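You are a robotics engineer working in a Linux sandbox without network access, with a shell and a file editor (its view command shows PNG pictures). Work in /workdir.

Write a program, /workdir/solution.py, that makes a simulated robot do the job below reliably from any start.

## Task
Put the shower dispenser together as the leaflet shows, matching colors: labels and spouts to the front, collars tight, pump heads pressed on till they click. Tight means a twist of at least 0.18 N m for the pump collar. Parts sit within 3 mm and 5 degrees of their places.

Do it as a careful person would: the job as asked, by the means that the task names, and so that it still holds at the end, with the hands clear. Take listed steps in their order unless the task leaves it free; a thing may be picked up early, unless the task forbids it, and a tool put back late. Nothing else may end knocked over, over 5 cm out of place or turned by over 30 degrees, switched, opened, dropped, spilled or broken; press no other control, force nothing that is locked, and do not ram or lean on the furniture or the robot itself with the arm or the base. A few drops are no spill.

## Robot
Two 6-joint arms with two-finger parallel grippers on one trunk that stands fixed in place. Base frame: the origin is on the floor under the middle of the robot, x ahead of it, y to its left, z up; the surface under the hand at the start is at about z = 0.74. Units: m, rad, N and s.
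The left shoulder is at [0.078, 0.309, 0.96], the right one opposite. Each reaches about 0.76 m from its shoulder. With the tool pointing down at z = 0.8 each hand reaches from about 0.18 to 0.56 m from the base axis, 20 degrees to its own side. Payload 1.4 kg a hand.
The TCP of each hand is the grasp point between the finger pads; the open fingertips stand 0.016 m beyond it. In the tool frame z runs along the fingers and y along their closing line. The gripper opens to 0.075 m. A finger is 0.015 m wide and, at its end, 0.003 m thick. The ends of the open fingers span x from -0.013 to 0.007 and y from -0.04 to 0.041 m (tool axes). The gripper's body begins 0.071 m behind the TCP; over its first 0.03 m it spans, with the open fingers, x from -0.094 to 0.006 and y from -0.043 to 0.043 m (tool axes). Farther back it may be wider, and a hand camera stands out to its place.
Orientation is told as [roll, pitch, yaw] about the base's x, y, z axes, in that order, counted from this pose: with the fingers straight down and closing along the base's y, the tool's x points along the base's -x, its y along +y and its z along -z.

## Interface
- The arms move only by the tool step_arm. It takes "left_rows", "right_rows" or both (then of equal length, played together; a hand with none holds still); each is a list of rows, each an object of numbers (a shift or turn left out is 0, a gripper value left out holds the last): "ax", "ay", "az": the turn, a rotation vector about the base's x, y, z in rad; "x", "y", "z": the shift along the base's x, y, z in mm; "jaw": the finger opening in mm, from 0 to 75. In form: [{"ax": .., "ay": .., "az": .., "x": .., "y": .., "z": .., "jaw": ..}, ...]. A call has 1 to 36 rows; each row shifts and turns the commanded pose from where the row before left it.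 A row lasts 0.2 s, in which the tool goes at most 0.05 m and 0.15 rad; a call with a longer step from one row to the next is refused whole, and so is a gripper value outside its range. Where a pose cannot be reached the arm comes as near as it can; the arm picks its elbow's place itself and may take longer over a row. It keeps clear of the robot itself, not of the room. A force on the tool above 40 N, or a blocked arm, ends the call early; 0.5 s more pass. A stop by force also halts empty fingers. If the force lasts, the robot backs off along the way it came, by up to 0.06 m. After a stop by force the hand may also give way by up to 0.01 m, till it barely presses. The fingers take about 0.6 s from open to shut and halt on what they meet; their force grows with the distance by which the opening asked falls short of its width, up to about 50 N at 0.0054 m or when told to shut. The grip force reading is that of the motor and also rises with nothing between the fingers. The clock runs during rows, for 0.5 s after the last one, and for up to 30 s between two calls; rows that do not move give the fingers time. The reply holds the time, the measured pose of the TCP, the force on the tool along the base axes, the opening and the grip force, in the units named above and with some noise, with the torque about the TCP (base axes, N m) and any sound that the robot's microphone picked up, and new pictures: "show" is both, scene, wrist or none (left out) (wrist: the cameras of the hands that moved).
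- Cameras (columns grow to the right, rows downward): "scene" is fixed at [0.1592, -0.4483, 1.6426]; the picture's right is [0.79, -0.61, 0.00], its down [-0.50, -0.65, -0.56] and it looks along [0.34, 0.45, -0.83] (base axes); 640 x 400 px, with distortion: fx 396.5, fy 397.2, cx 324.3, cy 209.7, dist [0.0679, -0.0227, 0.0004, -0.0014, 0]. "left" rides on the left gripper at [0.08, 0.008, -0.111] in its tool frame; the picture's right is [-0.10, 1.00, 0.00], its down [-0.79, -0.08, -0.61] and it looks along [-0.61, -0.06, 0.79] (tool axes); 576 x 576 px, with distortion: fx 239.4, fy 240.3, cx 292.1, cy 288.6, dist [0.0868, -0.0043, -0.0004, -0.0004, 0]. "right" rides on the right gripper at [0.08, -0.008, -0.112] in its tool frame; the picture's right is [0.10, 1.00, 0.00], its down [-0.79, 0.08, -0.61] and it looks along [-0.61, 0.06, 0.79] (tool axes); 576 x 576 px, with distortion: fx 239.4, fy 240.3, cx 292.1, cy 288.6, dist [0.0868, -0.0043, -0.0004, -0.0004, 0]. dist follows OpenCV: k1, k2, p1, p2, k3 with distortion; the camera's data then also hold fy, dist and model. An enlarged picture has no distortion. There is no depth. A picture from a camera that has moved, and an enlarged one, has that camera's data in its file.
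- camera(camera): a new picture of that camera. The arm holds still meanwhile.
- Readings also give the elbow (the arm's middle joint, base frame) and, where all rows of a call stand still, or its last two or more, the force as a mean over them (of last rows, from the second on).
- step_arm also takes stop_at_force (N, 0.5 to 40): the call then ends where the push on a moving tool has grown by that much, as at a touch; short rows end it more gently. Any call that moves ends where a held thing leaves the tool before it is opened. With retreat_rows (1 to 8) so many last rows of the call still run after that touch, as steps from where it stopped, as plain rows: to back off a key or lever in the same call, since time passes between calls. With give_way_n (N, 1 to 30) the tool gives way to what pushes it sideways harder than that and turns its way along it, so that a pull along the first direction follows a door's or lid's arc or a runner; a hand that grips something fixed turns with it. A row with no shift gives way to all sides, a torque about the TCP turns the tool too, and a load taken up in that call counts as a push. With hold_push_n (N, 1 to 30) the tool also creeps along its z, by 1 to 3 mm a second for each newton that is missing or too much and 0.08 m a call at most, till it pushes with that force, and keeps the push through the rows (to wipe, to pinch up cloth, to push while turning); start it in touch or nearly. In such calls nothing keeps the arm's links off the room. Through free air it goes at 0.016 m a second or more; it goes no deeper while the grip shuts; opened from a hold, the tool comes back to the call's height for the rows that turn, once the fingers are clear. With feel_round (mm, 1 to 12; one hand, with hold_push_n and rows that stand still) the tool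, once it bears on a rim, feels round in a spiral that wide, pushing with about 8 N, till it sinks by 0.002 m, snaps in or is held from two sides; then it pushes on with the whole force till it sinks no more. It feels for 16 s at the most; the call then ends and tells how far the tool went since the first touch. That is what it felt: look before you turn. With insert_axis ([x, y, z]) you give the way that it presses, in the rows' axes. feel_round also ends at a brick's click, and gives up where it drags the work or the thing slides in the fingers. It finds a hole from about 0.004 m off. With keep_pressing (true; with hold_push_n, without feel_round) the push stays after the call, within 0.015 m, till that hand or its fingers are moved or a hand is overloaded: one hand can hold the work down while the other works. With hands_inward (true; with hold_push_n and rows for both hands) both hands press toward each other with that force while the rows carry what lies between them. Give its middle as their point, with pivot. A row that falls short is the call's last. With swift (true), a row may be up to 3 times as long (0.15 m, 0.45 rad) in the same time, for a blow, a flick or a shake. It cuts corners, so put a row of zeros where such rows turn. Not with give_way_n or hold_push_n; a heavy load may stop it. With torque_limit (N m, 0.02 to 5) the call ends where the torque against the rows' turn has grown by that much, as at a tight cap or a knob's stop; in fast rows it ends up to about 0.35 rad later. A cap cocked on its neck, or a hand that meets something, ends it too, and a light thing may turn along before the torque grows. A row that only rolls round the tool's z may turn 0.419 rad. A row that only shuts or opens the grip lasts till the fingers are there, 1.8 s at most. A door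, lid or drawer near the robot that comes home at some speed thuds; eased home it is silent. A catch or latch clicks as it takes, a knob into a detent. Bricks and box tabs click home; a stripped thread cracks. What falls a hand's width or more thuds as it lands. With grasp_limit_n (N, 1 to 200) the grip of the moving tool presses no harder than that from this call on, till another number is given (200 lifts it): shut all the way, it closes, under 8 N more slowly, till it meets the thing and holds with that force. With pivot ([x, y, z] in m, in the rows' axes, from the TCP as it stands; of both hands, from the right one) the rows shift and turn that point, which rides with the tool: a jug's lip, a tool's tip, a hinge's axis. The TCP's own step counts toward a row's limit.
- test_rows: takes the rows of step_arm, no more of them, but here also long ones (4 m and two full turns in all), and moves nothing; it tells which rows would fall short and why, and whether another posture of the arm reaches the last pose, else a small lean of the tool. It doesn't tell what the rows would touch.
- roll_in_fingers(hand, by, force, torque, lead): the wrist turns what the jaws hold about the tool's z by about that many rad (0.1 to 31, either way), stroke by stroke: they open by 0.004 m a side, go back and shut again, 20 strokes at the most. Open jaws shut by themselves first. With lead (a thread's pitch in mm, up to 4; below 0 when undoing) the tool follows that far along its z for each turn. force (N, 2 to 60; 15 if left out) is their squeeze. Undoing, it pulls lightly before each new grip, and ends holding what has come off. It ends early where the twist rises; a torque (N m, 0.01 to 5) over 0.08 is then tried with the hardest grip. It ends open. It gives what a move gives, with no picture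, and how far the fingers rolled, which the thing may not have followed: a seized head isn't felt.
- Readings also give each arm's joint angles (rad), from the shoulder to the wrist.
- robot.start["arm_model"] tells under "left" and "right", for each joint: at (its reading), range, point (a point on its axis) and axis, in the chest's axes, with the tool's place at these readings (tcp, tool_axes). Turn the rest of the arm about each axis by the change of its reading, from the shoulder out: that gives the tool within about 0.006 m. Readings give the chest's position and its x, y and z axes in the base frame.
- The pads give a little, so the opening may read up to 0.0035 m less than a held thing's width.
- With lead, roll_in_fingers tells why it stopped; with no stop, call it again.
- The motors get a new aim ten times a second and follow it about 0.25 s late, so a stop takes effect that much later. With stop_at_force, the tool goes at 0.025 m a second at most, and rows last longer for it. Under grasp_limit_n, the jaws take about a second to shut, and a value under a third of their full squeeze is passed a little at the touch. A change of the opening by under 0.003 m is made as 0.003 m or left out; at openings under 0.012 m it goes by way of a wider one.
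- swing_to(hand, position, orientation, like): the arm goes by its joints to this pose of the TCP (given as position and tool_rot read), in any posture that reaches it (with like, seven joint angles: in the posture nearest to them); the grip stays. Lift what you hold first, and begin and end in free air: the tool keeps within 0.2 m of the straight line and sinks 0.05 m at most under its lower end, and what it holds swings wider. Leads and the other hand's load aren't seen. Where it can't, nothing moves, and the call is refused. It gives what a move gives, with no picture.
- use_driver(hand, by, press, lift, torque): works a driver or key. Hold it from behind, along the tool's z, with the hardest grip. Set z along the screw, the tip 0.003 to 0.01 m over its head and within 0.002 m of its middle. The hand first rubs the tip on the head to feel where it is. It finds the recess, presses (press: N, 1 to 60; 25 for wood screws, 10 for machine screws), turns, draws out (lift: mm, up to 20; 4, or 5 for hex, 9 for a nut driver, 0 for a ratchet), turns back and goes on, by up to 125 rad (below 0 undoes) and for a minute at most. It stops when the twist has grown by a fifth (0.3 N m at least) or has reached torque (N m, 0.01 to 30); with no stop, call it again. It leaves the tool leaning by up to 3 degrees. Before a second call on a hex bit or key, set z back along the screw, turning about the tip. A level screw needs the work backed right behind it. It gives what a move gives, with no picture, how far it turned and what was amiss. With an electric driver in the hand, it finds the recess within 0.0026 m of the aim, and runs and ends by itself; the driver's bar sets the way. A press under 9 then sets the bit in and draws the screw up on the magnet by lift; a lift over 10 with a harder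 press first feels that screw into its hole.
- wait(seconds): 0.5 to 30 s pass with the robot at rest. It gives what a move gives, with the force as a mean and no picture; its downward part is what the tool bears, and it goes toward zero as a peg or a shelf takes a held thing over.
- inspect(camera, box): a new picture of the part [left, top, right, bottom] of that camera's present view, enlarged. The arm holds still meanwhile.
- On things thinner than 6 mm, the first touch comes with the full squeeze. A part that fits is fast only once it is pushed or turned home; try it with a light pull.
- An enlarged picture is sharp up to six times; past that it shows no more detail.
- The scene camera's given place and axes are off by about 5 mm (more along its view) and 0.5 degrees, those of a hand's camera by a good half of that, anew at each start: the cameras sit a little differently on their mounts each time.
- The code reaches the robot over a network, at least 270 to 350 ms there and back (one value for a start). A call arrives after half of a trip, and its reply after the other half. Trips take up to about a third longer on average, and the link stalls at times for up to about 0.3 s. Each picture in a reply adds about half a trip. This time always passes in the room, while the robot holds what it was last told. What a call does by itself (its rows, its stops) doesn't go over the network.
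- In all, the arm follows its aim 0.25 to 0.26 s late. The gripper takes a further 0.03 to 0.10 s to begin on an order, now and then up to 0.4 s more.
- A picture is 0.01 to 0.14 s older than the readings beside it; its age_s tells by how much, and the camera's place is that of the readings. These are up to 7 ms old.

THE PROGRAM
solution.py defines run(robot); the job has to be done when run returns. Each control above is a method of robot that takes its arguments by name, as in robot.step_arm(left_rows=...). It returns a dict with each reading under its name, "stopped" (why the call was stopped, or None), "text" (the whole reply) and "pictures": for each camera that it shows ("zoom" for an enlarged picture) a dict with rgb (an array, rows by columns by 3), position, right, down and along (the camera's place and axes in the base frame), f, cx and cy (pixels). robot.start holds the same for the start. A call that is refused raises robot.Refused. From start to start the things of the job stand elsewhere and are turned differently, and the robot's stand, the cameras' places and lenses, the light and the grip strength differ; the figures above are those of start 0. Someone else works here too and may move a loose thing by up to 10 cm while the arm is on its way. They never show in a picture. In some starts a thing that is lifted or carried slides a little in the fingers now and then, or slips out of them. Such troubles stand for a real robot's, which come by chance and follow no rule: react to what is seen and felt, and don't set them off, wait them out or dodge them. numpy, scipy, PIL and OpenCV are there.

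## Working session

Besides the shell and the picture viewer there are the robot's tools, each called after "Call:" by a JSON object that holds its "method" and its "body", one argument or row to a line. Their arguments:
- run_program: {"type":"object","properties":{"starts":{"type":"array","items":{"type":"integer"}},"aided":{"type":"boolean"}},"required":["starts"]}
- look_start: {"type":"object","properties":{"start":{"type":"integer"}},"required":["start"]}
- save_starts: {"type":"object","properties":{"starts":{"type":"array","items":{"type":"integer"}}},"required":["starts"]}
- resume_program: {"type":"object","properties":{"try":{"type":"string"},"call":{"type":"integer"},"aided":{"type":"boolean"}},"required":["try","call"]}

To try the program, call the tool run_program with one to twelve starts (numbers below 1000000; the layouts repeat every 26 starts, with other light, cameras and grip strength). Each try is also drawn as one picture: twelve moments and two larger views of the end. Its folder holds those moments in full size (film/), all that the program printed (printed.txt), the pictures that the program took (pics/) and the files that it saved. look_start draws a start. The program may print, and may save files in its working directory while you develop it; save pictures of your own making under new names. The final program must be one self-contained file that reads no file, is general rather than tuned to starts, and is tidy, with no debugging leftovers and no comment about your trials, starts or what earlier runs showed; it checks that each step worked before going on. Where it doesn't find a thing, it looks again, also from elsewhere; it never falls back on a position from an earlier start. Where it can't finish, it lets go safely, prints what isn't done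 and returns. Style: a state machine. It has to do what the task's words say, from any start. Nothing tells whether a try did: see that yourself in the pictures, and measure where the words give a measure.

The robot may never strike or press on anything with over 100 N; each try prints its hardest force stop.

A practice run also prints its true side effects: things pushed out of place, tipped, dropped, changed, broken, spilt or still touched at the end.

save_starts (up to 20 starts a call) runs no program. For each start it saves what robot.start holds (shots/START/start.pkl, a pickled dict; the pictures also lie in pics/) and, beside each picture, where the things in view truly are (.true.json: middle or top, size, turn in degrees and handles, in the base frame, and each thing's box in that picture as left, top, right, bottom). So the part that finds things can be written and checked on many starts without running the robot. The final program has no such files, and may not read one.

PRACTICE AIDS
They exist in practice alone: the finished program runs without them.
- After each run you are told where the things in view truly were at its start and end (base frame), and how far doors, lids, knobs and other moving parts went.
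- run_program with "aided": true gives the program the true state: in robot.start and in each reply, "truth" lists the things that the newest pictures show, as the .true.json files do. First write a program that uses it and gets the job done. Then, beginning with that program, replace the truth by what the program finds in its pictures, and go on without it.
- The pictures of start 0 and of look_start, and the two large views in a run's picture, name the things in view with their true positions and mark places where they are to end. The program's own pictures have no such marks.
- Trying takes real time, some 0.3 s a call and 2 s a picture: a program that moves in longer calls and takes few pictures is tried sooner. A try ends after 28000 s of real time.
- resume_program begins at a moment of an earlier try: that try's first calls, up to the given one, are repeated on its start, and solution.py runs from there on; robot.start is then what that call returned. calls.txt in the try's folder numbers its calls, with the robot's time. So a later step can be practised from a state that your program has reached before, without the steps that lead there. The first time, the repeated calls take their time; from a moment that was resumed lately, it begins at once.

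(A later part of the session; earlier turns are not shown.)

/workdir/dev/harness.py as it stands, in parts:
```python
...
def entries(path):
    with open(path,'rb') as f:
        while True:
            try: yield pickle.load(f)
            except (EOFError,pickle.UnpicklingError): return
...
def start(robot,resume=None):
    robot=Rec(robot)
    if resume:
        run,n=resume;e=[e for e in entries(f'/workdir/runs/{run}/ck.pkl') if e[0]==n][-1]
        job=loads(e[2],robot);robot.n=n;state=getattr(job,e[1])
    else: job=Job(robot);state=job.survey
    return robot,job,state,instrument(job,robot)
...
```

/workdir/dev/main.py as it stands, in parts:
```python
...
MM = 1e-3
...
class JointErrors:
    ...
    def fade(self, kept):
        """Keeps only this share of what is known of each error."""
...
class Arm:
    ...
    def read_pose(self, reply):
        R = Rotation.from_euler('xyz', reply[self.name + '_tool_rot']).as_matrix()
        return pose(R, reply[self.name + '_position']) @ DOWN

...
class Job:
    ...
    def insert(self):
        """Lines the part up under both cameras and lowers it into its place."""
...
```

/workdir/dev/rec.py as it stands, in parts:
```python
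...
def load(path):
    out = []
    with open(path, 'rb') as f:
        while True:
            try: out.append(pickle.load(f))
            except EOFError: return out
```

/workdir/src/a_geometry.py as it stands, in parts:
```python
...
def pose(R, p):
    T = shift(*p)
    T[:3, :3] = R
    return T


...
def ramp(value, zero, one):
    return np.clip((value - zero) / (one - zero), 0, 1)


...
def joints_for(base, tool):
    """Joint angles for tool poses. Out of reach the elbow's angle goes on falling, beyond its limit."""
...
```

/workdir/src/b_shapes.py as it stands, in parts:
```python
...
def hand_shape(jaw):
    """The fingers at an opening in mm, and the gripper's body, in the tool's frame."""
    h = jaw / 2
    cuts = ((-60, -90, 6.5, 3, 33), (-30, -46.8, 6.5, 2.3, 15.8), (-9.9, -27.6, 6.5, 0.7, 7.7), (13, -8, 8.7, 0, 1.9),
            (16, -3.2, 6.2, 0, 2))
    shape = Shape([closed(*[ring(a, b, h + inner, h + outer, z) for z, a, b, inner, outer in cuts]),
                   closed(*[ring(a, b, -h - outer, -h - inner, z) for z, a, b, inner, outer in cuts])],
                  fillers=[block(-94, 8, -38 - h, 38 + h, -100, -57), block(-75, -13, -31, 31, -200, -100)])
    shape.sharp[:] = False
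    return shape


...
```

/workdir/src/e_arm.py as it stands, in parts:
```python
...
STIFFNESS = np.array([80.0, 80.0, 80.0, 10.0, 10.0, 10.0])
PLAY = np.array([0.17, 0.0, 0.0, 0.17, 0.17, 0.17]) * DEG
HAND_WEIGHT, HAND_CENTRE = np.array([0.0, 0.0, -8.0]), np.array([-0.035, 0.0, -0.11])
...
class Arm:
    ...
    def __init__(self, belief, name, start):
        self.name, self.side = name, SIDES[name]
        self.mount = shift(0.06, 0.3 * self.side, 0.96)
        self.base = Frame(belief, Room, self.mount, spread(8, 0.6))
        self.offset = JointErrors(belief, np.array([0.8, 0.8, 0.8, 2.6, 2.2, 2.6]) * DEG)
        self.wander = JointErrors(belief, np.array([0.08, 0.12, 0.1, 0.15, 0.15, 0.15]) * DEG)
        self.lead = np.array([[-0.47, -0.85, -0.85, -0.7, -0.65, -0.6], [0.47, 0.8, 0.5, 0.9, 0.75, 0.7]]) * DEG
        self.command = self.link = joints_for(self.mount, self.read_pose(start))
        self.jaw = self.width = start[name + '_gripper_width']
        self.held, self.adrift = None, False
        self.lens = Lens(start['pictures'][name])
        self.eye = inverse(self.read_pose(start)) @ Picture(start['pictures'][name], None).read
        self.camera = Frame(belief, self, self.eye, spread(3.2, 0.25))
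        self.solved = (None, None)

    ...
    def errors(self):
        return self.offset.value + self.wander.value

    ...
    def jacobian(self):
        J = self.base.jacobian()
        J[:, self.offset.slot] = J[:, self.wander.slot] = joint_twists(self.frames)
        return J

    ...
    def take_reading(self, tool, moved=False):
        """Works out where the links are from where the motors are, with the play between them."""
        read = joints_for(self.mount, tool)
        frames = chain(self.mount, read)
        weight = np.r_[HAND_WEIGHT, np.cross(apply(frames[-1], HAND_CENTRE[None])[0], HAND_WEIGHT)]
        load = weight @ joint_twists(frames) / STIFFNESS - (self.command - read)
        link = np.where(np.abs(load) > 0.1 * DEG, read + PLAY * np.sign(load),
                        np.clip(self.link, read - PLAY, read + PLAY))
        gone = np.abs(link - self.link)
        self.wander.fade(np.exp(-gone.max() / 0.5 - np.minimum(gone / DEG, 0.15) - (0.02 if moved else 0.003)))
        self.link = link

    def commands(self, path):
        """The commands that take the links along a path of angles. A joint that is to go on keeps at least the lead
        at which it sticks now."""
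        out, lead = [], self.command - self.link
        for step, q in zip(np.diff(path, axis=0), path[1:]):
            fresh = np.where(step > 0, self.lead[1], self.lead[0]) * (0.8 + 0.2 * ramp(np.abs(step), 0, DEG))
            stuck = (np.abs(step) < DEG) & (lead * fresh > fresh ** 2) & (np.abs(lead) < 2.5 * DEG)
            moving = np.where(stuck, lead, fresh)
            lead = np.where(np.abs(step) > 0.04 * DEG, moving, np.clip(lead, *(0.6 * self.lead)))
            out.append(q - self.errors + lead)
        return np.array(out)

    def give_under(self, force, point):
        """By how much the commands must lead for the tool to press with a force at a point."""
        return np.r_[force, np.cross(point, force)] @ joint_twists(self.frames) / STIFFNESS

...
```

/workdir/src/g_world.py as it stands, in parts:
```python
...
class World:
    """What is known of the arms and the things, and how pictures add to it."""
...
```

View /workdir/start0/pics/000_scene.png

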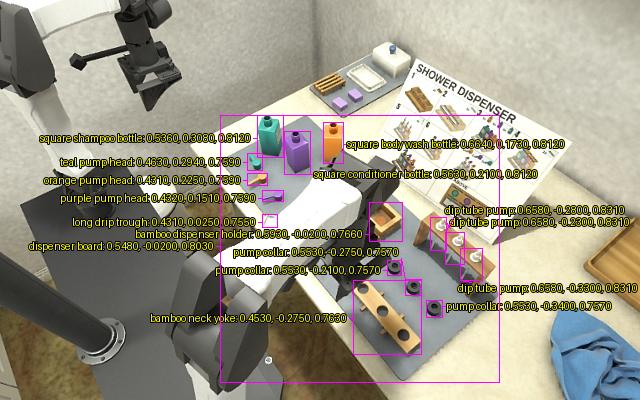

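```bash
cd /workdir; ls runs/ | tail -8; ls runs/012_start36 runs/012_start36/film; cat runs/012_start36/log.txt | tail -70; cat dev/mock.py; cat ov.py
```

```text
011_start31
011_start32
011_start34
011_start35
011_start36
011_start37
011_start38
012_start36
runs/012_start36:
calls.txt
ck.pkl
film
film.png
log.txt
ov.pkl
pics
printed.txt
rec.pkl
solution.py

runs/012_start36/film:
00_0s.png
01_8s.png
02_22s.png
03_30s.png
04_36s.png
05_46s.png
06_52s.png
07_64s.png
08_69s.png
09_78s.png
10_92s.png
11_93s.png
13 0    see teal bottle 0.63/420 d=0.3 0.1deg
13 0    see purple bottle 0.60/292 d=0.7 0.4deg
13 0    see orange bottle 0.60/302 d=0.4 0.3deg
13 0    see teal head 0.00/0 d=0.0 0.0deg
13 0    see orange head 0.00/0 d=0.0 0.0deg
15 0    see holder 0.72/392 d=22.4 1.4deg
15 0    see teal bottle 0.57/137 d=1.4 0.4deg
15 0    see orange bottle 0.72/86 d=0.7 0.3deg
15 0    see trough 0.63/414 d=1.3 0.4deg
15 0    see purple head 0.63/104 d=2.0 0.9deg
15 0    see orange head 0.00/0 d=0.0 0.0deg
17 0    search rack True [ 0.55 -0.27  0.81]
17 0    search yoke True [ 0.34 -0.27  0.76]
17 0    search collar 1 True [ 0.44 -0.2   0.76]
17 0    search collar 2 True [ 0.44 -0.27  0.76]
17 0    search collar 3 True [ 0.44 -0.33  0.76]
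17 0 == choose   cpu 7
17 0 == approach trough right lean 22 head 10  cpu 7
19 0    see trough 0.57/562 d=4.6 0.6deg
19 0 == grasp trough right lean 1 head 88  cpu 7
21 0    see trough 0.56/412 d=1.5 0.4deg
21 0   settle 0 calls left 0.9 [-0.73 -0.55  1.17]
24 0    see trough 0.61/352 d=0.8 0.4deg
24 0 == carry trough right lean 0 head 87  cpu 7
25 38 == insert trough right lean 1 head 91  cpu 7
26 38    see holder 0.73/327 d=1.4 0.3deg
26 38    see trough 0.48/514 d=0.2 0.3deg
27 38    see holder 0.63/184 d=1.4 0.3deg
27 38    see trough 0.42/160 d=0.3 0.4deg
28 40   settle 1 calls left 1.0 [0.71 0.64 0.44]
29 40    see holder 0.71/316 d=0.9 0.2deg
29 40    see trough 0.46/511 d=0.1 0.1deg
30 40    see holder 0.63/180 d=0.3 0.0deg
30 40    see trough 0.39/145 d=0.1 0.0deg
34 46   settle 4 calls left 7.3 [ 4.92  2.92 14.62]
35 46    see holder 0.56/446 d=1.4 0.2deg
35 46    see trough 0.44/486 d=0.0 0.1deg
36 46    see holder 0.63/187 d=0.3 0.0deg
36 46    see trough 0.34/142 d=0.7 0.3deg
40 52   settle 4 calls left 6.6 [ 3.63  3.2  13.27]
41 52    see holder 0.57/357 d=2.0 0.4deg
41 52    see trough 0.40/431 d=0.0 0.1deg
42 52    see holder 0.59/183 d=0.3 0.0deg
42 52    see trough 0.28/142 d=0.5 0.2deg
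46 58   settle 4 calls left 7.6 [ 5.76  1.8  15.26]
47 58    see holder 0.61/341 d=0.7 0.1deg
47 58    see trough 0.43/471 d=0.0 0.1deg
48 58    see holder 0.60/187 d=0.2 0.0deg
48 58    see trough 0.38/143 d=0.7 0.3deg
52 64   settle 4 calls left 6.9 [ 1.91  5.01 13.86]
53 66 == release trough right lean 1 head 91  cpu 9
55 68 == verify trough right lean 2 head 91  cpu 9
56 68    see holder 0.58/371 d=2.9 0.2deg
56 68    see trough 0.55/549 d=6.4 0.6deg
57 68    see holder 0.64/176 d=0.6 0.1deg
57 68    see trough 0.30/251 d=1.0 1.1deg
57 68 == choose trough right lean 3 head 91  cpu 9
57 68 == approach orange bottle left lean 21 head 20  cpu 9
60 68    see orange bottle 0.73/473 d=2.0 0.4deg
60 68 == grasp orange bottle left lean 38 head -129  cpu 9
62 68    see orange bottle 0.70/500 d=0.3 0.1deg
62 68   settle 0 calls left 1.2 [-1.1  -0.44  2.32]
65 68    see orange bottle 0.68/450 d=1.4 0.4deg
65 68 == carry orange bottle left lean 37 head -130  cpu 10
66 92 == insert orange bottle left lean 37 head 81  cpu 10
67 92    see holder 0.31/161 d=5.7 0.5deg
67 92    see orange bottle 0.64/423 d=0.1 0.1deg
68 92    see holder 0.55/323 d=2.5 0.3deg
68 92    see orange bottle 0.21/400 d=3.0 0.4deg
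68 92 TROUBLE the orange bottle or its place is not as expected
"""offline stand-in for the robot: kinematic arms with friction, truth-fed vision"""
import sys;sys.path.insert(0,'/workdir/dev')
from harness import *
import copy
ST=pickle.load(open('/workdir/shots/0/start.pkl','rb'))
class Mock:
    Refused=RuntimeError
    def __init__(s,seed,board=None,lie=None):
        s.r=r=np.random.default_rng(seed);s.t=0.;s.n=0;s.hits={};s.pics=0
        bx,by=board or [(.548,-.02),(.498,-.02),(.448,.13),(.498,.03),(.498,.08),(.448,-.02),(.398,.03),(.398,.13),(.448,.08),(.548,.03)][seed%10]
        B=shift(bx,by,MAT);s.B=B;U=r.uniform;P={}
        P['holder']=B@shift(.045);P['rack']=B@shift(.11,-.26);P['yoke']=B@shift(-.095,-.255,.012)
        for k in range(3):
            P[f'pump {k+1}']=P['rack']@shift(0,.05-.05*k,.011);P[f'collar {k+1}']=B@shift(.005+U(-.02,.02),-.19-.065*k+U(-.012,.012))
        s.shape={t.name:t.shape for t in World(ST).things};s.kind={t.name:t.kind for t in World(ST).things}
        def put(n,f,gap=.008):
            for _ in range(500):
                T=f();pts=apply(T,s.shape[n].points)
                if all(s.shape[m].distance(apply(inverse(Q),pts)).min()>gap and s.shape[n].distance(apply(inverse(T)@Q,s.shape[m].points)).min()>gap for m,Q in P.items()): break
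            P[n]=T
        put('trough',lambda:B@shift(U(-.135,-.06),U(-.04,.06))@turn(Z,r.normal(0,.35)))
        for c,y in zip(COLOURS,(.316,.17,.245)): put(c+' head',lambda:B@shift(U(-.125,-.07),y+U(-.04,.02))@turn(Z,U(0,7)))
        lie=r.random()<.4 if lie is None else lie;lc=COLOURS[r.integers(3)]
        for c in COLOURS:
            if lie and c==lc: put(c+' bottle',lambda:shift(min(bx+U(.16,.21),.715),by+U(.27,.34),TABLE+.026)@turn(Z,U(-.3,.7))@turn(Y,np.pi/2)@turn(Z,r.integers(4)*np.pi/2))
            else: put(c+' bottle',lambda:B@shift(U(-.04,.135),U(.16,.33))@turn(Z,U(0,7)),.02)
        s.P=P;s.on={'pump 1':'rack','pump 2':'rack','pump 3':'rack'};s.A={}
        w=World(ST)
        for a in w.arms:
            s.A[a.name]=dict(mount=a.mount,base=a.mount@motion(r.normal(0,1,6)*spread(4,.3)),off=r.normal(0,1,6)*np.array([.6,.6,.6,2.2,2,2.2])*DEG,q=a.link.copy(),cmd=chain(a.mount,a.link)[-1],jaw=.075,width=.075,held=None,eye=a.eye,cam=a.eye@motion(r.normal(0,1,6)*spread(2,.2)),side=a.side)
        s.start=dict(ST);s.last={};s.turns={}
    def tool(s,h): a=s.A[h];return chain(a['base'],a['q']+a['off'])[-1]
    def reply(s,stopped=None):
        d=dict(stopped=stopped,text='',time_s=s.t,pictures={})
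        for h,a in s.A.items():
            T=chain(a['mount'],a['q'])[-1];d[h+'_position']=T[:3,3];d[h+'_tool_rot']=Rotation.from_matrix((T@inverse(DOWN))[:3,:3]).as_euler('xyz');d[h+'_gripper_width']=a['width'];d[h+'_torque']=[0,0,0];d[h+'_contact_force']=[0,0,0]
        s.last=d;return d
    def hit(s,k,v):
        if v<-.001: s.hits[k]=min(s.hits.get(k,(0,0)),(round(v*1e3),s.n))
    def step_arm(s,**kw):
        s.n+=1;h='left' if 'left_rows' in kw else 'right';a=s.A[h];rows=kw[h+'_rows'];assert 1<=len(rows)<=36
        s.t+=.2*len(rows)+.85
        for row in rows:
            v=np.array([row.get(k,0) for k in 'xyz'])*MM;w=np.array([row.get(k,0) for k in('ax','ay','az')]);assert length(v)<=.05 and length(w)<=.15,(v,w)
            a['cmd']=pose(Rotation.from_rotvec(w).as_matrix()@a['cmd'][:3,:3],a['cmd'][:3,3]+v);c=joints_for(a['mount'],a['cmd'])
            k=s.r.uniform(.8,1.2,6);a['q']=np.clip(a['q'],c-k*np.array([.3,.75,.45,.7,.55,.5])*DEG,c+k*np.array([.3,.8,.8,.5,.5,.4])*DEG)
            T=s.tool(h)
            if a['held']: s.P[a['held'][0]]=T@a['held'][1]
            if 'jaw' in row: s.set_jaw(h,row['jaw']*MM)
            b=hand_balls(a['width'],a['side']);pts=apply(T,b[:,:3]);s.hit((h,'table'),(pts[:,Z]-b[:,3]-TABLE).min())
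            for n,Q in s.P.items():
                if a['held'] and a['held'][0]==n: continue
                d=(s.shape[n].distance(apply(inverse(Q),pts))-b[:,3])
                s.hit((h,n),(d[FINGERS:] if n=='trough' else d[TIPS:]).min())
        return s.reply()
    def set_jaw(s,h,jaw):
        a=s.A[h];T=s.tool(h);pad=apply(T,np.array([[0,0,PAD]]))[0];a['jaw']=jaw
        if a['held']:
            if jaw>a['held'][2]: s.drop(a['held'][0]);a['held']=None;a['width']=jaw
            return
        best=None
        for n,Q in s.P.items():
            k=s.kind[n]
            if k.holds:
                d=length(apply(Q@k.grips,np.array([[0,0,PAD]]))[:,0]-pad);i=np.argmin(d)
                if d[i]<.008 and jaw<k.widths[i]<a['width'] and (best is None or d[i]<best[0]): best=d[i],n,k.widths[i],apply(inverse(T)@Q@k.grips[i],np.array([[0,0,PAD]]))[0]
        if best:
            _,n,w,p=best;a['held']=(n,shift(y=-p[Y])@inverse(T)@s.P[n],w);a['width']=w-.001;s.on.pop(n,0);s.t+=.4
        else: a['width']=jaw
    def drop(s,n):
        Q=s.P[n];H=s.P['holder'];k=s.kind[n];bottles=[c+' bottle' for c in COLOURS if c+' bottle' in s.on]
        seats={id(TROUGH):[('holder',H@shift(-.03335,0,.008))],id(YOKE):[('holder',H@shift(.0255,0,.1143))],id(BOTTLE):[('holder',H@shift(.0255,y*MM,.008)) for y in SOCKETS]}.get(id(k)) or [(b,s.P[b]@shift(z={id(PUMP):PUMP_SEAT,id(COLLAR):COLLAR_SEAT,id(HEAD):HEAD_SEAT}[id(k)]*MM)) for b in bottles]
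        for on,G in seats:
            D=inverse(G)@Q
            if length(D[:2,3])<.006 and D[Z,3]<.03:
                yaw=np.arctan2(D[Y,X],D[X,X]);s.P[n]=G@turn(Z,yaw if k in(PUMP,COLLAR,HEAD) else np.round(yaw/np.pi*2)*np.pi/2);s.on[n]=on;return
        if Q[Z,Z]>.7: s.P[n]=shift(*Q[:2,3],MAT)@turn(Z,np.arctan2(Q[Y,X],Q[X,X]))
        else:
            G=shift(*Q[:2,3],MAT+.026)@turn(Z,np.arctan2(Q[Y,Z],Q[X,Z]))@turn(Y,np.pi/2);D=inverse(G)@Q;s.P[n]=G@turn(Z,np.round(np.arctan2(D[Y,X],D[X,X])/np.pi*2)*np.pi/2)
    def swing_to(s,hand,position,orientation):
        s.n+=1;s.A[hand]['cmd']=pose(Rotation.from_euler('xyz',orientation).as_matrix(),position)@DOWN;s.t+=1.5;return s.reply()
    def wait(s,seconds): s.n+=1;s.t+=seconds+.35;return s.reply()
    def camera(s,camera,box=None):
        s.n+=1;s.t+=.5;s.pics+=1;a=s.A[camera];C=chain(a['mount'],a['q'])[-1]@a['eye'];raw=dict(ST['pictures'][camera],position=C[:3,3],right=C[:3,0],down=C[:3,1],along=C[:3,2],true=s.tool(camera)@a['cam'],hand=camera)
        if box:
            assert min(box)>=0 and max(box)<=576;k=576/(box[2]-box[0]);raw.update(f=raw['f']*k,fy=raw['f']*k,cx=(raw['cx']-box[0])*k,cy=(raw['cy']-box[1])*k,dist=None)
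        return dict(pictures={'zoom' if box else camera:raw})
    inspect=camera
def patch(m):
    def init(p,raw,camera):
        Lens.__init__(p,raw);p.camera=camera;u,_,vt=np.linalg.svd(np.c_[raw['right'],raw['down'],raw['along']]);p.read=pose(u@vt,raw['position']);p.true=raw.get('true');p.hand=raw.get('hand')
    Picture.__init__=init
    def twins(t): return [n for n in m.P if m.kind[n] is t.kind and (t.kind in(PUMP,COLLAR) or n==t.name)]
    def nearest(t,n,view,T):
        yaws={id(BOTTLE):4,id(TROUGH):2,id(YOKE):2,id(RACK):2,id(PUMP):360,id(COLLAR):360}.get(id(t.kind),1);S=view@m.P[n]@turn(Z,np.arange(yaws)*2*np.pi/yaws)
        return S[np.argmax((S[:,:3,:3]*T[:3,:3]).sum((1,2)))]
    def measure(w,p,t,S,T):
        pts,normal,rim=outline(p,t.shape,S,w.blockers(p.camera,t),most=60)
        if len(pts)<6: return Match(T)
        Pp=apply(S,pts);uv=p.project(Pp);g=np.stack([((p.project(Pp+1e-5*a)-uv)*normal).sum(1) for a in S[:3,:3].T],1)/1e-5;J=np.c_[g,np.cross(pts,g)]
        k=25/len(pts)/(.12+(p.f[0]/np.median(Pp[:,Z])*.2*MM)**2);return Match(S,J.T@J*k,J.T@m.r.normal(0,1,len(pts))*k**.5*.7,.7,len(pts)*4)
    def match(w,p,t):
        m.t+=.15;T,J=w.belief.relative(p.camera,t);view=inverse(p.true);S=min((nearest(t,n,view,T) for n in twins(t)),key=lambda S:length((S-T)[:3,3]))
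        d=twist_of(inverse(T)@S);C=J@w.belief.cov@J.T+np.diag(spread(1.5,1)**2);mm=measure(w,p,t,S,T)
        if d@np.linalg.solve(C,d)>45: return Match(T,points=measure(w,p,t,T,T).points,support=.1)
        return mm
    def search(w,p,t,middle,radius):
        m.t+=.5;view=inverse(p.true)
        for n in twins(t):
            S=view@m.P[n];T=p.camera.pose@S;c=apply(T,t.shape.centre[None])
            if t.kind is BOTTLE: k=turn(Z,m.r.integers(4)*np.pi/2);S=S@k;T=T@k
            if length((c[0]-middle)[:2])>radius or c[0,Z]>.86 or any(o.shape.distance(apply(inverse(o.pose),c))[0]<.004 for o in w.known(t)): continue
            mm=measure(w,p,t,S,S)
            if mm.points<40 or p.inside(p.project(apply(S,t.shape.points))).mean()<.75: continue
            Q=m.P[n]@(k if t.kind is BOTTLE else np.eye(4));G=pose(Q[:3,:3],[*T[:2,3],Q[Z,3]])
            t.restart(Room,G,t.kind.rests[0].sigma,t.shape.centre);t.known,t.label=True,np.zeros(4);w.accept(p,t,mm);return True
        return False
    def mount(w,p,arm): w.belief.learn(arm.camera,arm,inverse(m.A[arm.name]['cam'])@motion(m.r.normal(0,1,6)*spread(.4,.1)),np.diag(spread(.5,.3)**-2))
    def label(w,p,b):
        T=inverse(p.camera.pose)@b.pose;S=inverse(p.true)@m.P[b.name]
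        for k in range(4):
            F=T@turn(Z,k*np.pi/2);c=apply(F,np.array([[-.026,0,.07]]))
            if unit(c[0])@F[:3,X]>.2 and p.inside(p.project(c))[0] and not hidden(c,w.blockers(p.camera,b))[0]: b.label[k]+=1 if F[:3,X]@S[:3,X]>.7 else -1
        k=int(np.argmax(b.label));b.rename(turn(Z,k*np.pi/2));b.label=np.roll(b.label,-k)
    World.match,World.search,World.check_mount,World.read_label=match,search,mount,label
    World.read_dots=lambda w,p:np.eye(3)[::-1].copy()
def trial(seed,verbose=False,hook=None,**kw):
    m=Mock(seed,**kw);patch(m);job=Job(m);state=job.survey;t0=time.process_time();seq=[];troubles=[]
    while state and m.t<2500:
        if verbose: print(m.n,'%.0f'%m.t,state.__name__,job.step.thing.name if job.step else '',end=' | ')
        if state.__name__=='release': seq.append(job.step.thing.name.split()[-1 if job.step.thing.tint in COLOURS else 0][:2]+job.move.arm.name[0].upper()+'%.0f'%np.degrees(np.arccos(-job.move.arm.pose[2,2]))+('' if job.move.final else '*'))
        if hook: hook(m,job,state)
        try: state=state()
        except Trouble as t:
            troubles.append(f'{state.__name__}: {t}')
            if not hasattr(job,'recover'): break
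            job.trouble=t;state=job.recover
    ok=sum(n in m.on and m.on[n]!='rack' for n in m.P);lab=all((inverse(m.P['holder'])@m.P[c+' bottle'])[0,0]>.9 for c in COLOURS)
    print(seed,m.B[:2,3],'placed',ok,'' if lab else 'LABEL','t=%.0f cpu=%.0f pics=%d'%(m.t,time.process_time()-t0,m.pics),' '.join(seq),m.hits or '',troubles or '')
    return m,job
if __name__=='__main__':
    for s in range(int(sys.argv[1]),int(sys.argv[2])): trial(s,len(sys.argv)>3)
"""python3 ov.py RUN n1 n2 ... : pictures of these calls with the matched outlines (green = prior, red = match)"""
from dev.dbg import *
from harness import entries
run=sys.argv[1];args=sys.argv[2:];opt={a[0]:float(a[2:]) for a in args if '=' in a};ns=[int(a) for a in args if '=' not in a]
W=World(pickle.load(open('shots/0/start.pkl','rb')));S={t.name:t.shape for t in W.things}
ov={}
for e in entries(f'runs/{run}/ov.pkl'): ov.setdefault(e[0],[]).append(e)
ims={}
for n,name,kw,r,tag in entries(f'runs/{run}/rec.pkl'):
    if n in ns and r['pictures']:
        p=Picture(list(rec.unpack(r)['pictures'].values())[0],None);im=np.uint8(255*(p.rgb/255)**.8).copy();txt=f'{n} {kw.get("camera","")[:1]}'
        for _,name,T,sup,poses,hands in ov.get(n,[]):
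            bl=np.vstack([apply(P,S[k].triangles) for k,P in poses.items() if k!=name]+[apply(P,hand_shape(round(w/MM)).triangles) for P,w in hands])
            for TT,col in ([(poses[name],(0,255,0))] if opt.get('p') else [])+[(T,(255,0,0) if 'orange' not in name else (0,60,255))]:
                X_,_,_=outline(p,S[name],TT,bl,most=130)
                for q in p.project(apply(TT,X_)): cv2.circle(im,(int(q[0]*16),int(q[1]*16)),14,col,-1,cv2.LINE_AA,4)
            txt+=' %s%.2f'%(name.split()[-1][:2] if name[-1].isalpha() else name[:2],sup)
        cv2.putText(im,txt,(4,22),0,.7,(0,0,0),4);cv2.putText(im,txt,(4,22),0,.7,(255,255,0),2);ims[n]=im
save([ims[n] for n in ns if n in ims],cols=int(opt.get('c',3)),scale=opt.get('s',.75))
```

View /workdir/runs/012_start36/film.png

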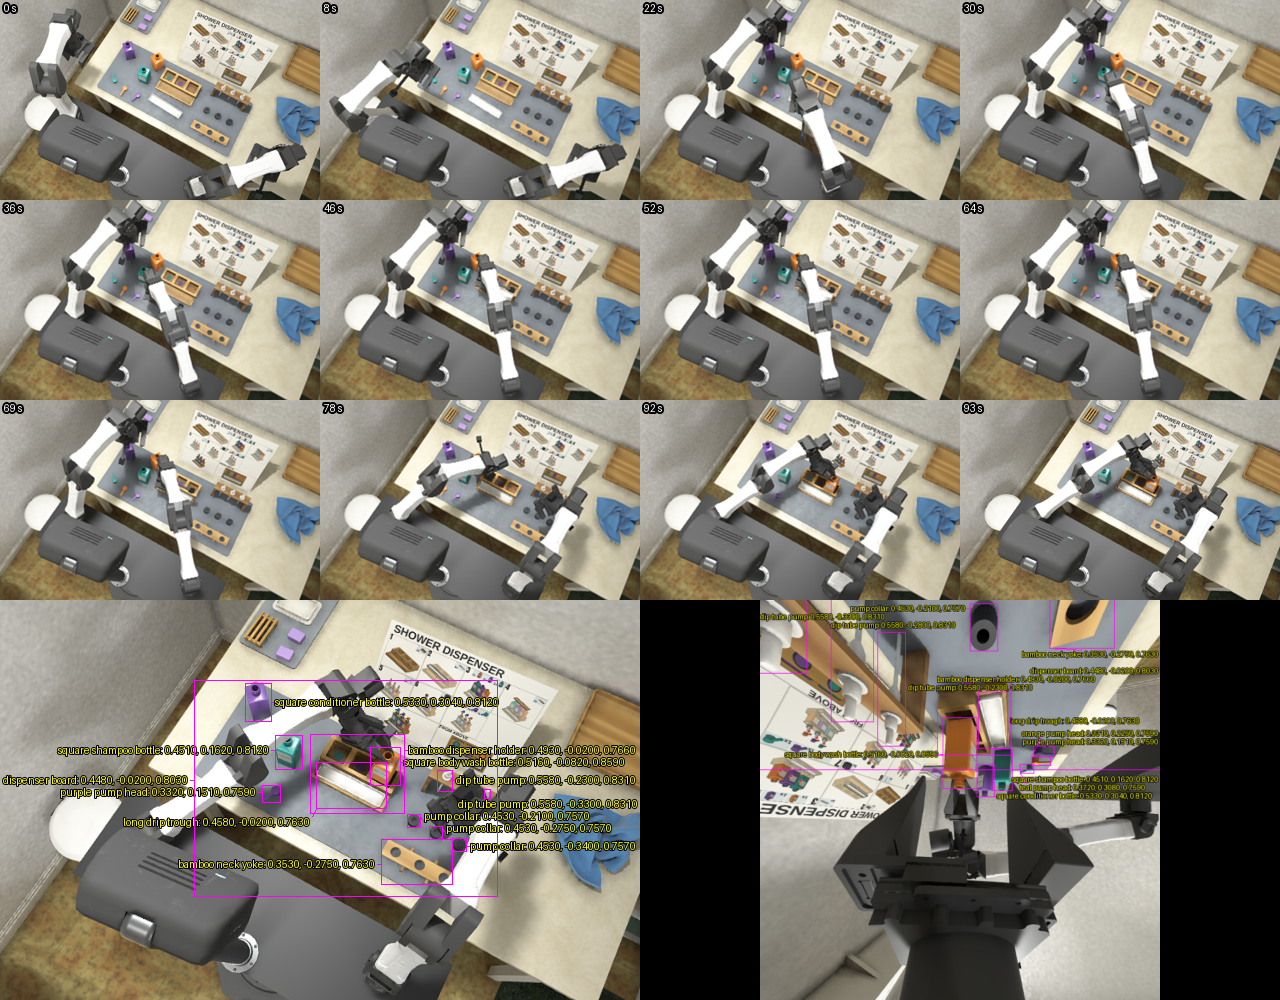

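```bash
cd /workdir; cat dev/rec.py dev/dbg.py | head -100; cat > t4.py <<'E'
from dev.dbg import *
from harness import entries
import sys
run=sys.argv[1];lo,hi=int(sys.argv[2]),int(sys.argv[3])
st=pickle.load(open('shots/0/start.pkl','rb'));W=World(st);cmd={}
for n,name,kw,r,tag in entries(f'runs/{run}/rec.pkl'):
    if not cmd: cmd={a.name:a.read_pose(r) for a in W.arms};prev={a.name:joints_for(a.mount,a.read_pose(r)) for a in W.arms};pc=dict(prev)
    if name!='step_arm': continue
    for a in W.arms:
        rows=kw.get(a.name+'_rows')
        if not rows: continue
        for row in rows:
            v=np.array([row.get(k,0) for k in 'xyz'])*MM;w=np.array([row.get(k,0) for k in('ax','ay','az')]);T=cmd[a.name];cmd[a.name]=pose(Rotation.from_rotvec(w).as_matrix()@T[:3,:3],T[:3,3]+v)
        c=joints_for(a.mount,cmd[a.name]);q=joints_for(a.mount,a.read_pose(r))
        if lo<=n<=hi: print(n,a.name[0],len(rows),'dc',np.degrees(c-pc[a.name]).round(2),'dq',np.degrees(q-prev[a.name]).round(2),'lead',np.degrees(c-q).round(2),'p',(np.array(r[a.name+'_position'])*1e3).round(1),'F',r[a.name+'_contact_force'])
        prev[a.name]=q;pc[a.name]=c
E
python3 t4.py 012_start36 18 36
```

```text
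"""Development only: records every call and reply."""
import time, pickle, cv2, numpy as np
def pack(r):
    r = dict(r)
    ps = {}
    for k, p in (r.get('pictures') or {}).items():
        p = dict(p); p['png'] = cv2.imencode('.png', p.pop('rgb'), [cv2.IMWRITE_PNG_COMPRESSION, 1])[1]; ps[k] = p
    r['pictures'] = ps
    return r
def unpack(r):
    r = dict(r); ps = {}
    for k, p in r['pictures'].items():
        p = dict(p); p['rgb'] = cv2.imdecode(p.pop('png'), 1); ps[k] = p
    r['pictures'] = ps
    return r
class Rec:
    def __init__(self, robot, path='rec.pkl'):
        self._r = robot; self.Refused = robot.Refused; self.start = robot.start
        self._f = open(path, 'wb'); self.n = 0; self.tag = None; self.last = robot.start
        self._put('start', {}, robot.start)
    def _put(self, name, kw, r):
        pickle.dump((self.n, name, kw, pack(r), self.tag), self._f); self._f.flush()
    def __getattr__(self, name):
        def call(**kw):
            self.n += 1
            t = time.time(); r = getattr(self._r, name)(**kw); r['real'] = time.time() - t; r['cpu'] = time.process_time()
            self._put(name, kw, r); self.last = r
            return r
        return call
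def load(path):
    out = []
    with open(path, 'rb') as f:
        while True:
            try: out.append(pickle.load(f))
            except EOFError: return out
"""development helpers for main.py"""
import sys,pickle,json,time
sys.path.insert(0,'/workdir/dev')
import numpy as np,cv2
import main as M
from main import *
import rec
from PIL import Image
np.set_printoptions(precision=2,suppress=True,linewidth=200)
def save(ims,out='/workdir/v/a.png',cols=3,scale=1):
    if scale!=1: ims=[cv2.resize(i,None,fx=scale,fy=scale,interpolation=cv2.INTER_AREA) for i in ims]
    h=max(i.shape[0] for i in ims);w=max(i.shape[1] for i in ims);rows=(len(ims)+cols-1)//cols
    A=np.zeros((rows*h,min(cols,len(ims))*w,3),np.uint8)
    for k,i in enumerate(ims): A[k//cols*h:k//cols*h+i.shape[0],k%cols*w:k%cols*w+i.shape[1]]=i
    Image.fromarray(A).save(out)
def draw(w,pic,text='',things=None,gamma=.75,hands=False):
    im=np.uint8(255*(pic.rgb/255)**gamma).copy()
    items=[(t.pose,t.shape,t) for t in (things or w.known())]+[(a.pose,hand_shape(round(a.width/MM)),None) for a in w.arms if hands]
    for P,shape,t in items:
        T=inverse(pic.camera.pose)@P
        X_,n,rim=outline(pic,shape,T,w.blockers(pic.camera,t) if t else np.zeros((0,3,3)),most=200)
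        for p in pic.project(apply(T,X_)): cv2.circle(im,(int(p[0]*16),int(p[1]*16)),10,(255,0,0) if t and t.tint not in('orange','wood') else (0,60,255),-1,cv2.LINE_AA,4)
    cv2.putText(im,str(text),(4,22),0,.7,(0,0,0),4);cv2.putText(im,str(text),(4,22),0,.7,(255,255,0),2)
    return im
NAMES={'holder':'holder','trough':'trough','yoke':'yoke','teal bottle':'shampoo','purple bottle':'conditioner','orange bottle':'body wash','teal head':'teal pump','purple head':'purple pump','orange head':'orange pump','pump':'dip tube','collar':'collar'}
def compare(w,truth):
    """errors against the truth, after matching the holders"""
    H=[t for t in truth if 'holder' in t['name']]
    G=np.eye(4)
    if H and w.holder.known: G=shift(*H[0]['centre'][:2],MAT)@turn(Z,np.radians(H[0]['yaw']+90))@inverse(w.holder.pose)
    out={}
    for t in w.things:
        key=NAMES.get(t.name) or NAMES.get(t.name.split()[0])
        c=[x for x in truth if key and key in x['name']]
        if not c: continue
        if not t.known: out[t.name]=None;continue
        P=G@t.pose;ce=apply(P,t.shape.centre[None])[0];x=min(c,key=lambda x:length(ce-x['centre']))
        per={BOTTLE_:360 for BOTTLE_ in ()}.get(0) or (360 if t.kind in(BOTTLE,HEAD) else 180)
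        dy=0 if t.kind in(PUMP,COLLAR) or x['tilt']>30 else (np.degrees(np.arctan2(P[1,0],P[0,0]))-90-x['yaw']+per/2)%per-per/2
        out[t.name]=np.r_[(ce-x['centre'])*1e3,dy,np.degrees(t.tilt)-x['tilt']]
    return out
def fmt(e): return ' | '.join('%s %s'%(k,'--' if v is None else ' '.join('%.1f'%x for x in v)) for k,v in e.items())
def replay(path):
    """yields (world, n, tag, picture, arm, truth) for each picture of a recorded run, keeping the arms' readings"""
    L=rec.load(path);st=rec.unpack(L[0][3]);w=World(st);A={a.name:a for a in w.arms}
    truth=list({(t['name'],tuple(t['centre'])):t for l in L for t in l[3].get('truth',[])}.values())
    for n,name,kw,r,tag in L[1:]:
        r=rec.unpack(r)
        for a in w.arms:
            for row in kw.get(a.name+'_rows',[]):
                T=chain(a.mount,a.command)[-1];T=pose(Rotation.from_rotvec([row.get(k,0) for k in('ax','ay','az')]).as_matrix()@T[:3,:3],T[:3,3]+np.array([row.get(k,0) for k in 'xyz'])*MM);a.command=joints_for(a.mount,T)
            if name=='step_arm': a.take_reading(a.read_pose(r),a.name+'_rows' in kw);a.width=r[a.name+'_gripper_width']
        if name in('camera','inspect'):
            a=A[kw['camera']];p=Picture(list(r['pictures'].values())[0],a.camera);a.take_reading(p.read@inverse(a.eye))
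            yield w,n,tag,p,a,truth
18 r 12 dc [ 52.45  56.34 -13.94 -21.91  -5.65  27.27] dq [ 51.81  55.08 -12.96 -21.81  -4.95  27.44] lead [ 0.44  0.72 -0.64 -0.45 -0.4   0.22] p [348.2  -3.  798.6] F [-2.9, -3.3, 1.1]
20 r 3 dc [ 0.04  3.24  0.85 -2.92  1.15 -1.76] dq [ 0.29  3.33  0.08 -2.89  0.56 -1.14] lead [ 0.2   0.63  0.13 -0.48  0.2  -0.4 ] p [345.6   0.7 773.8] F [-1.9, -2.8, 0.2]
22 r 1 dc [0. 0. 0. 0. 0. 0.] dq [ 0.01  0.05 -0.05 -0.02 -0.13 -0.01] lead [ 0.19  0.58  0.19 -0.47  0.32 -0.39] p [346.    0.7 773.7] F [-1.8, -2.5, 2.2]
23 r 3 dc [-0.16 -6.22 -4.58  9.91 -0.08  0.3 ] dq [-0.21 -4.65 -3.97  9.18  0.16  0.27] lead [ 0.24 -0.99 -0.43  0.27  0.09 -0.37] p [345.7  -1.5 824.3] F [1.7, 0.7, -1.8]
25 r 4 dc [ -9.67  17.2  -28.61  13.58   0.02  13.81] dq [ -9.21  15.45 -28.34  12.93   0.09  13.16] lead [-0.21  0.76 -0.7   0.93  0.02  0.28] p [442.2 -15.6 823.4] F [-5.3, -4.8, 0.2]
28 r 1 dc [ 0.91  1.54 -1.19  0.5  -1.   -1.47] dq [ 0.34  1.49 -1.18  0.55 -0.26 -0.78] lead [ 0.36  0.81 -0.71  0.88 -0.72 -0.41] p [440.1 -14.2 816.6] F [2.3, 0.2, 0.1]
31 r 2 dc [-0.1   1.7   3.36 -5.27 -0.1   1.14] dq [ 0.2   0.51  1.24 -2.86 -0.54  0.24] lead [ 0.05  2.    1.4  -1.53 -0.28  0.49] p [443.9 -10.9 806.7] F [2.1, 3.5, 8.8]
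32 r 2 dc [-0.06  1.27  0.94 -1.05  1.18  0.18] dq [-0.02 -0.16  0.73 -0.66 -0.07  0.07] lead [ 0.01  3.43  1.61 -1.92  0.97  0.59] p [443.9 -11.4 804.9] F [2.4, 3.6, 11.0]
33 r 2 dc [-0.06 -1.25  0.21 -0.4   0.58  0.1 ] dq [ 0.01 -0.42  0.79 -0.6  -0.18 -0.01] lead [-0.06  2.61  1.02 -1.73  1.73  0.71] p [444.  -11.9 805. ] F [-6.5, -6.2, 6.7]
34 r 2 dc [-0.06  0.04 -2.33  2.86  0.76  0.11] dq [-0.09  0.26 -0.79  0.77  0.27  0.26] lead [-0.04  2.39 -0.51  0.36  2.22  0.57] p [444.1 -11.9 806.2] F [-4.4, -4.3, 4.6]
```

```bash
cd /workdir; python3 t4.py 012_start36 52 68; cat runs/012_start36/printed.txt | tail -5; python3 - <<'E'
from dev.dbg import *
from harness import entries
for n,name,kw,r,tag in entries('runs/012_start36/rec.pkl'):
    if n in (63,64): print(r['text'][:1500])
    if n>=65: print(n,[t for t in r.get('truth',[]) if 'wash' in t['name']])
E
```

```text
52 r 2 dc [-0.01  1.75  0.13 -0.41  0.5   0.16] dq [ 0.19 -0.18  0.67 -0.61 -0.03  0.04] lead [-0.12  4.42  1.02 -1.68  1.5   0.59] p [443.4 -10.8 804.3] F [-3.8, -2.8, 10.1]
53 r 5 dc [-0.54 -0.9   0.52 -1.73  0.53 -0.3 ] dq [-0.28  0.11 -0.29  0.1   0.01 -0.01] lead [-0.38  3.41  1.83 -3.51  2.03  0.3 ] p [445.3 -12.2 804.6] F [-0.9, -0.4, 10.9]
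54 r 1 dc [0. 0. 0. 0. 0. 0.] dq [ 0.02  1.95  1.67 -2.44  0.73 -0.01] lead [-0.39  1.46  0.16 -1.07  1.29  0.31] p [441.  -12.9 781. ] F [-3.2, -1.5, 5.7]
55 r 2 dc [ 0.27 -4.07 -3.88  6.89 -1.05 -0.09] dq [-0.03 -1.09 -2.88  5.1  -0.12  0.03] lead [-0.1  -1.53 -0.84  0.73  0.36  0.18] p [438.4 -15.9 803.4] F [0.4, 0.0, -1.8]
58 r 10 dc [-47.52 -48.74  48.56 -15.52  42.83  20.78] dq [-47.49 -49.9   48.17 -14.79  42.56  20.74] lead [-0.12 -0.37 -0.46 -0.    0.64  0.23] p [ 444.4 -261.   969.9] F [4.1, 0.0, 0.7]
59 l 22 dc [ -21.91   23.41   12.85  -21.6    26.73 -128.66] dq [ -21.8    23.28   11.6   -20.89   26.6  -127.58] lead [-0.35  0.69  0.72 -0.82  0.74 -0.52] p [541.3 129.4 907.1] F [-1.0, 1.1, 1.7]
61 l 4 dc [ 1.06  2.21  2.68 -4.49 -1.49 -0.18] dq [ 0.45  2.01  2.82 -4.69 -0.38 -0.47] lead [ 0.26  0.88  0.59 -0.62 -0.37 -0.23] p [542.9 132.1 878.6] F [0.6, -0.9, 1.7]
63 l 1 dc [0. 0. 0. 0. 0. 0.] dq [-0.01  0.2  -0.06  0.1   0.01  0.02] lead [ 0.27  0.68  0.65 -0.72 -0.38 -0.25] p [542.6 132.2 877.2] F [1.1, -1.1, 3.3]
64 l 3 dc [-0.16 -4.3  -7.93 11.01 -0.    0.08] dq [ 0.03 -2.07 -7.08 10.   -0.35  0.  ] lead [ 0.08 -1.55 -0.2   0.29 -0.03 -0.17] p [542.2 132.  922.4] F [-1.4, -0.2, -2.5]
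66 l 36 dc [  6.9   20.81 -35.87   5.1  -72.74 210.32] dq [  6.86  18.31 -35.12   5.03 -71.82 209.51] lead [ 0.11  0.95 -0.95  0.35 -0.95  0.64] p [519.8 -85.8 935.7] F [-9.0, 3.8, -1.6]
trough [ 0.6   3.8  17.24]; TROUBLE 68 the orange bottle or its place is not as expected
time_s: 81.9
left_position: [0.5426, 0.1322, 0.8772]
left_tool_rot: [0.077, 0.647, -2.225]
left_contact_force: [1.1, -1.1, 3.3]
left_mean force: [-0.89, 0.12, 1.35]
left_torque: [-0.05, 0.15, 0.02]
left_gripper_width: 0.0227
left_grasp_force: 50.2
left_joint angles: [0.6, 0.869, 0.0, 1.241, 0.895, 2.21, -1.696]
left_elbow: [0.243, 0.1751, 1.1301]
right_position: [0.4442, -0.261, 0.9698]
right_tool_rot: [-0.054, -0.793, 1.258]
right_contact_force: [1.6, -1.0, 0.2]
right_mean force: [2.26, -0.2, 0.47]
right_torque: [-0.04, 0.05, -0.03]
right_gripper_width: 0.075
right_grasp_force: 0.1
right_joint angles: [-0.117, 0.234, 0.0, 1.688, 0.956, 0.813, -1.248]
right_elbow: [0.141, -0.3099, 1.2171]
left joints allow a turn about the tool's z of: [0.349, -3.84]
chest position: [0.0, 0.0001, 0.9599]
chest axes: [[1.0, 0.0, 0.0], [0.0, 1.0, 0.0], [0.0, 0.0, 1.0]]
time_s: 83.3
left_position: [0.5422, 0.132, 0.9224]
left_tool_rot: [0.059, 0.64, -2.236]
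left_contact_force: [-1.4, -0.2, -2.5]
left_torque: [-0.01, -0.07, 0.0]
left_gripper_width: 0.0227
left_grasp_force: 50.1
left_joint angles: [0.6, 0.833, 0.0, 1.119, 1.07, 2.204, -1.696]
left_elbow: [0.238, 0.1779, 1.138]
right_position: [0.4441, -0.261, 0.9698]
right_tool_rot: [-0.054, -0.793, 1.258]
right_contact_force: [2.4, -0.8, 0.8]
right_torque: [-0.03, 0.04, -0.05]
right_gripper_width: 0.075
right_grasp_force: 0.0
right_joint angles: [-0.117, 0.234, 0.0, 1.688, 0.956, 0.813, -1.248]
right_elbow: [0.141, -0.3099, 1.2171]
left joints allow a turn about the tool's z of: [0.349, -1.396]
chest position: [0.0, 0.0001, 0.9599]
chest axes: [[1.0, 0.0, 0.0], [0.0, 1.0, 0.0], [0.0, 0.0, 1.0]]
65 [{'name': 'square body wash bottle', 'centre': [0.547, 0.139, 0.856], 'size': [0.052, 0.052, 0.129], 'yaw': 59.0, 'tilt': 1, 'foot_top_z': [0.791, 0.921]}]
66 [{'name': 'square body wash bottle', 'centre': [0.514, -0.081, 0.855], 'size': [0.052, 0.052, 0.129], 'yaw': -90.0, 'tilt': 1, 'foot_top_z': [0.79, 0.92]}]
67 [{'name': 'square body wash bottle', 'centre': [0.515, -0.082, 0.859], 'size': [0.052, 0.052, 0.129], 'yaw': -90.0, 'tilt': 2, 'foot_top_z': [0.793, 0.924]}]
68 [{'name': 'square body wash bottle', 'centre': [0.516, -0.082, 0.859], 'size': [0.052, 0.052, 0.129], 'yaw': -90.0, 'tilt': 2, 'foot_top_z': [0.794, 0.924]}]
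```

```bash
cd /workdir; python3 - <<'E'
import re
def sub(f,a,b,c=1):
    s=open(f).read();assert a in s,(f,a);open(f,'w').write(s.replace(a,b,c))
f='src/e_arm.py'
sub(f,"PLAY = np.array([0.17, 0.0, 0.0, 0.17, 0.17, 0.17]) * DEG","PLAY = np.array([0.17, 0.0, 0.0, 0.17, 0.2, 0.22]) * DEG\nSAG = np.array([0.0, 0.007, 0.0, 0.0, 0.0, 0.0])")
sub(f,"np.array([0.8, 0.8, 0.8, 2.6, 2.2, 2.6]) * DEG)\n","np.array([0.5, 0.5, 0.5, 2.8, 2.2, 2.8]) * DEG)\n        self.posture = JointErrors(belief, np.array([0.12, 0.25, 0.25, 0.4, 0.3, 0.25]) * DEG)\n")
sub(f,"return self.offset.value + self.wander.value","return self.offset.value + self.posture.value + self.wander.value + SAG * self.link")
sub(f,"J[:, self.offset.slot] = J[:, self.wander.slot] =","J[:, self.offset.slot] = J[:, self.posture.slot] = J[:, self.wander.slot] =")
sub(f,"        self.link = link\n","        self.posture.fade(np.full(6, np.exp(-(gone.max() / 0.8) ** 2)))\n        self.link = link\n")
s=open(f).read();i=s.index("    def commands");j=s.index("    def give_under")
s=s[:i]+'''    def commands(self, path):
        """The commands that take the links along a path of angles. Friction is taken up before the start; a joint
        that is to go on keeps the lead at which it sticks now, and one that is to stay gets none."""
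        steps, lead = np.diff(path, axis=0), self.command - self.link
        ahead = np.abs(path[-1] - path[:-1]) + np.abs(steps)
        fresh = np.where(steps > 0, self.lead[1], self.lead[0]) * (0.8 + 0.2 * ramp(np.abs(steps), 0, DEG))
        stuck = (np.abs(steps) < DEG) & (lead * fresh > fresh ** 2) & (np.abs(lead) < 1.6 * DEG)
        leads = np.where(stuck, lead, fresh) * ramp(ahead, 0.1 * DEG, 0.2 * DEG) * (np.abs(steps) > 0.02 * DEG)
        commands = path[1:] + leads
        if np.abs(leads[0] - lead).max() > 0.8 * DEG:
            commands = np.vstack([path[0] + 0.8 * leads[0], commands])
        return commands - self.errors - SAG * (commands - self.q)

'''+s[j:]
open(f,'w').write(s)
f='src/b_shapes.py'
sub(f,"""    cuts = ((-60, -90, 6.5, 3, 33), (-30, -46.8, 6.5, 2.3, 15.8), (-9.9, -27.6, 6.5, 0.7, 7.7), (13, -8, 8.7, 0, 1.9),
            (16, -3.2, 6.2, 0, 2))""","""    cuts = ((-61, -91.3, 5.2, 3, 33), (-31.1, -48.1, 5.2, 2.3, 15.8), (-11, -28.9, 5.2, 0.7, 7.7),
            (11.9, -9.3, 7.4, 0, 1.9), (14.9, -4.5, 4.9, 0, 2))""")
E
python3 - <<'E'
import sys;sys.path.insert(0,'/workdir')
E
sed -n 1,60p t3.py
```

```text
from dev.dbg import *
D={k:v for k,v in pickle.load(open('armdata.pkl','rb')).items() if len(v)>=6}
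def grav(mount,q):
    F=chain(mount,q);O=F[:,:3,3];J=joint_twists(F);tau=np.zeros(6)
    for j,m,p in ((1,1.14,(O[1]+O[2])/2),(2,.68,.45*O[2]+.55*O[3]),(3,.46,(O[3]+O[4])/2),(4,.37,O[4]),(5,.95,apply(F[-1],HAND_CENTRE[None])[0])):
        f=np.array([0,0,-9.8*m]);tau[:j+1]+=(np.r_[f,np.cross(p,f)]@J)[:j+1]
    return tau
def fit(free,wander=.1):
    K=list(D);n=18*len(K)+len(free);x=np.zeros(n);pr=np.r_[np.tile(np.r_[[.8*DEG]*3,[2.6*DEG]*3,spread(8,.6),spread(3,.25)],len(K)),[.05]*len(free)]
    for it in range(4):
        H=np.diag(pr**-2);g=-x*pr**-2;chi=[]
        for i,k in enumerate(K):
            v=x[18*i:18*i+18]
            for read,link,cmd,T,info,HT,eye,mount in D[k]:
                tau=grav(mount,read);feat=np.zeros((6,len(free)))
                for c,(kind,j) in enumerate(free): feat[j,c]={'c':tau[j],'b':np.sign(tau[j]/STIFFNESS[j]-(cmd-read)[j]),'s':np.sin(read[j]),'k':read[j],'g':np.tanh(tau[j]/.05)}[kind]
                base=mount@motion(v[6:12]);F=chain(base,link+v[:6]+feat@x[18*len(K):]);C=F[-1]@eye@motion(v[12:]);P=inverse(C)@HT
                A=-adjoint(inverse(HT));Jq=A@joint_twists(F);J=np.zeros((6,n));J[:,18*i:18*i+18]=np.c_[Jq,A@adjoint(base),A@adjoint(C)];J[:,18*len(K):]=Jq@feat
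                r=twist_of(inverse(P)@T);W=np.linalg.inv(np.linalg.inv(info)+Jq@Jq.T*(wander*DEG)**2);H+=J.T@W@J;g+=J.T@W@r;chi.append(r@W@r)
        x+=np.linalg.solve(H,g)
    sd=np.sqrt(np.diag(np.linalg.inv(H)))
    print('chi %.0f/%d'%(sum(chi),6*len(chi)),' '.join('%s%d=%.2f(%.2f)'%(*f,np.degrees(a),np.degrees(b)) for f,a,b in zip(free,x[18*len(K):],sd[18*len(K):])))
    return x[:18*len(K)].reshape(-1,18)
Q=np.array([d[0] for v in D.values() for d in v]);print(np.degrees(Q.min(0)),np.degrees(Q.max(0)));G=np.array([grav(d[-1],d[0]) for v in D.values() for d in v]);print(G.min(0),G.max(0))
fit([]);x=fit([('c',j) for j in range(1,6)]);fit([('k',j) for j in range(6)]);fit([('b',j) for j in(0,3,4,5)]);fit([('g',j) for j in(3,4,5)]);print(np.degrees(x[:,:6]))
```

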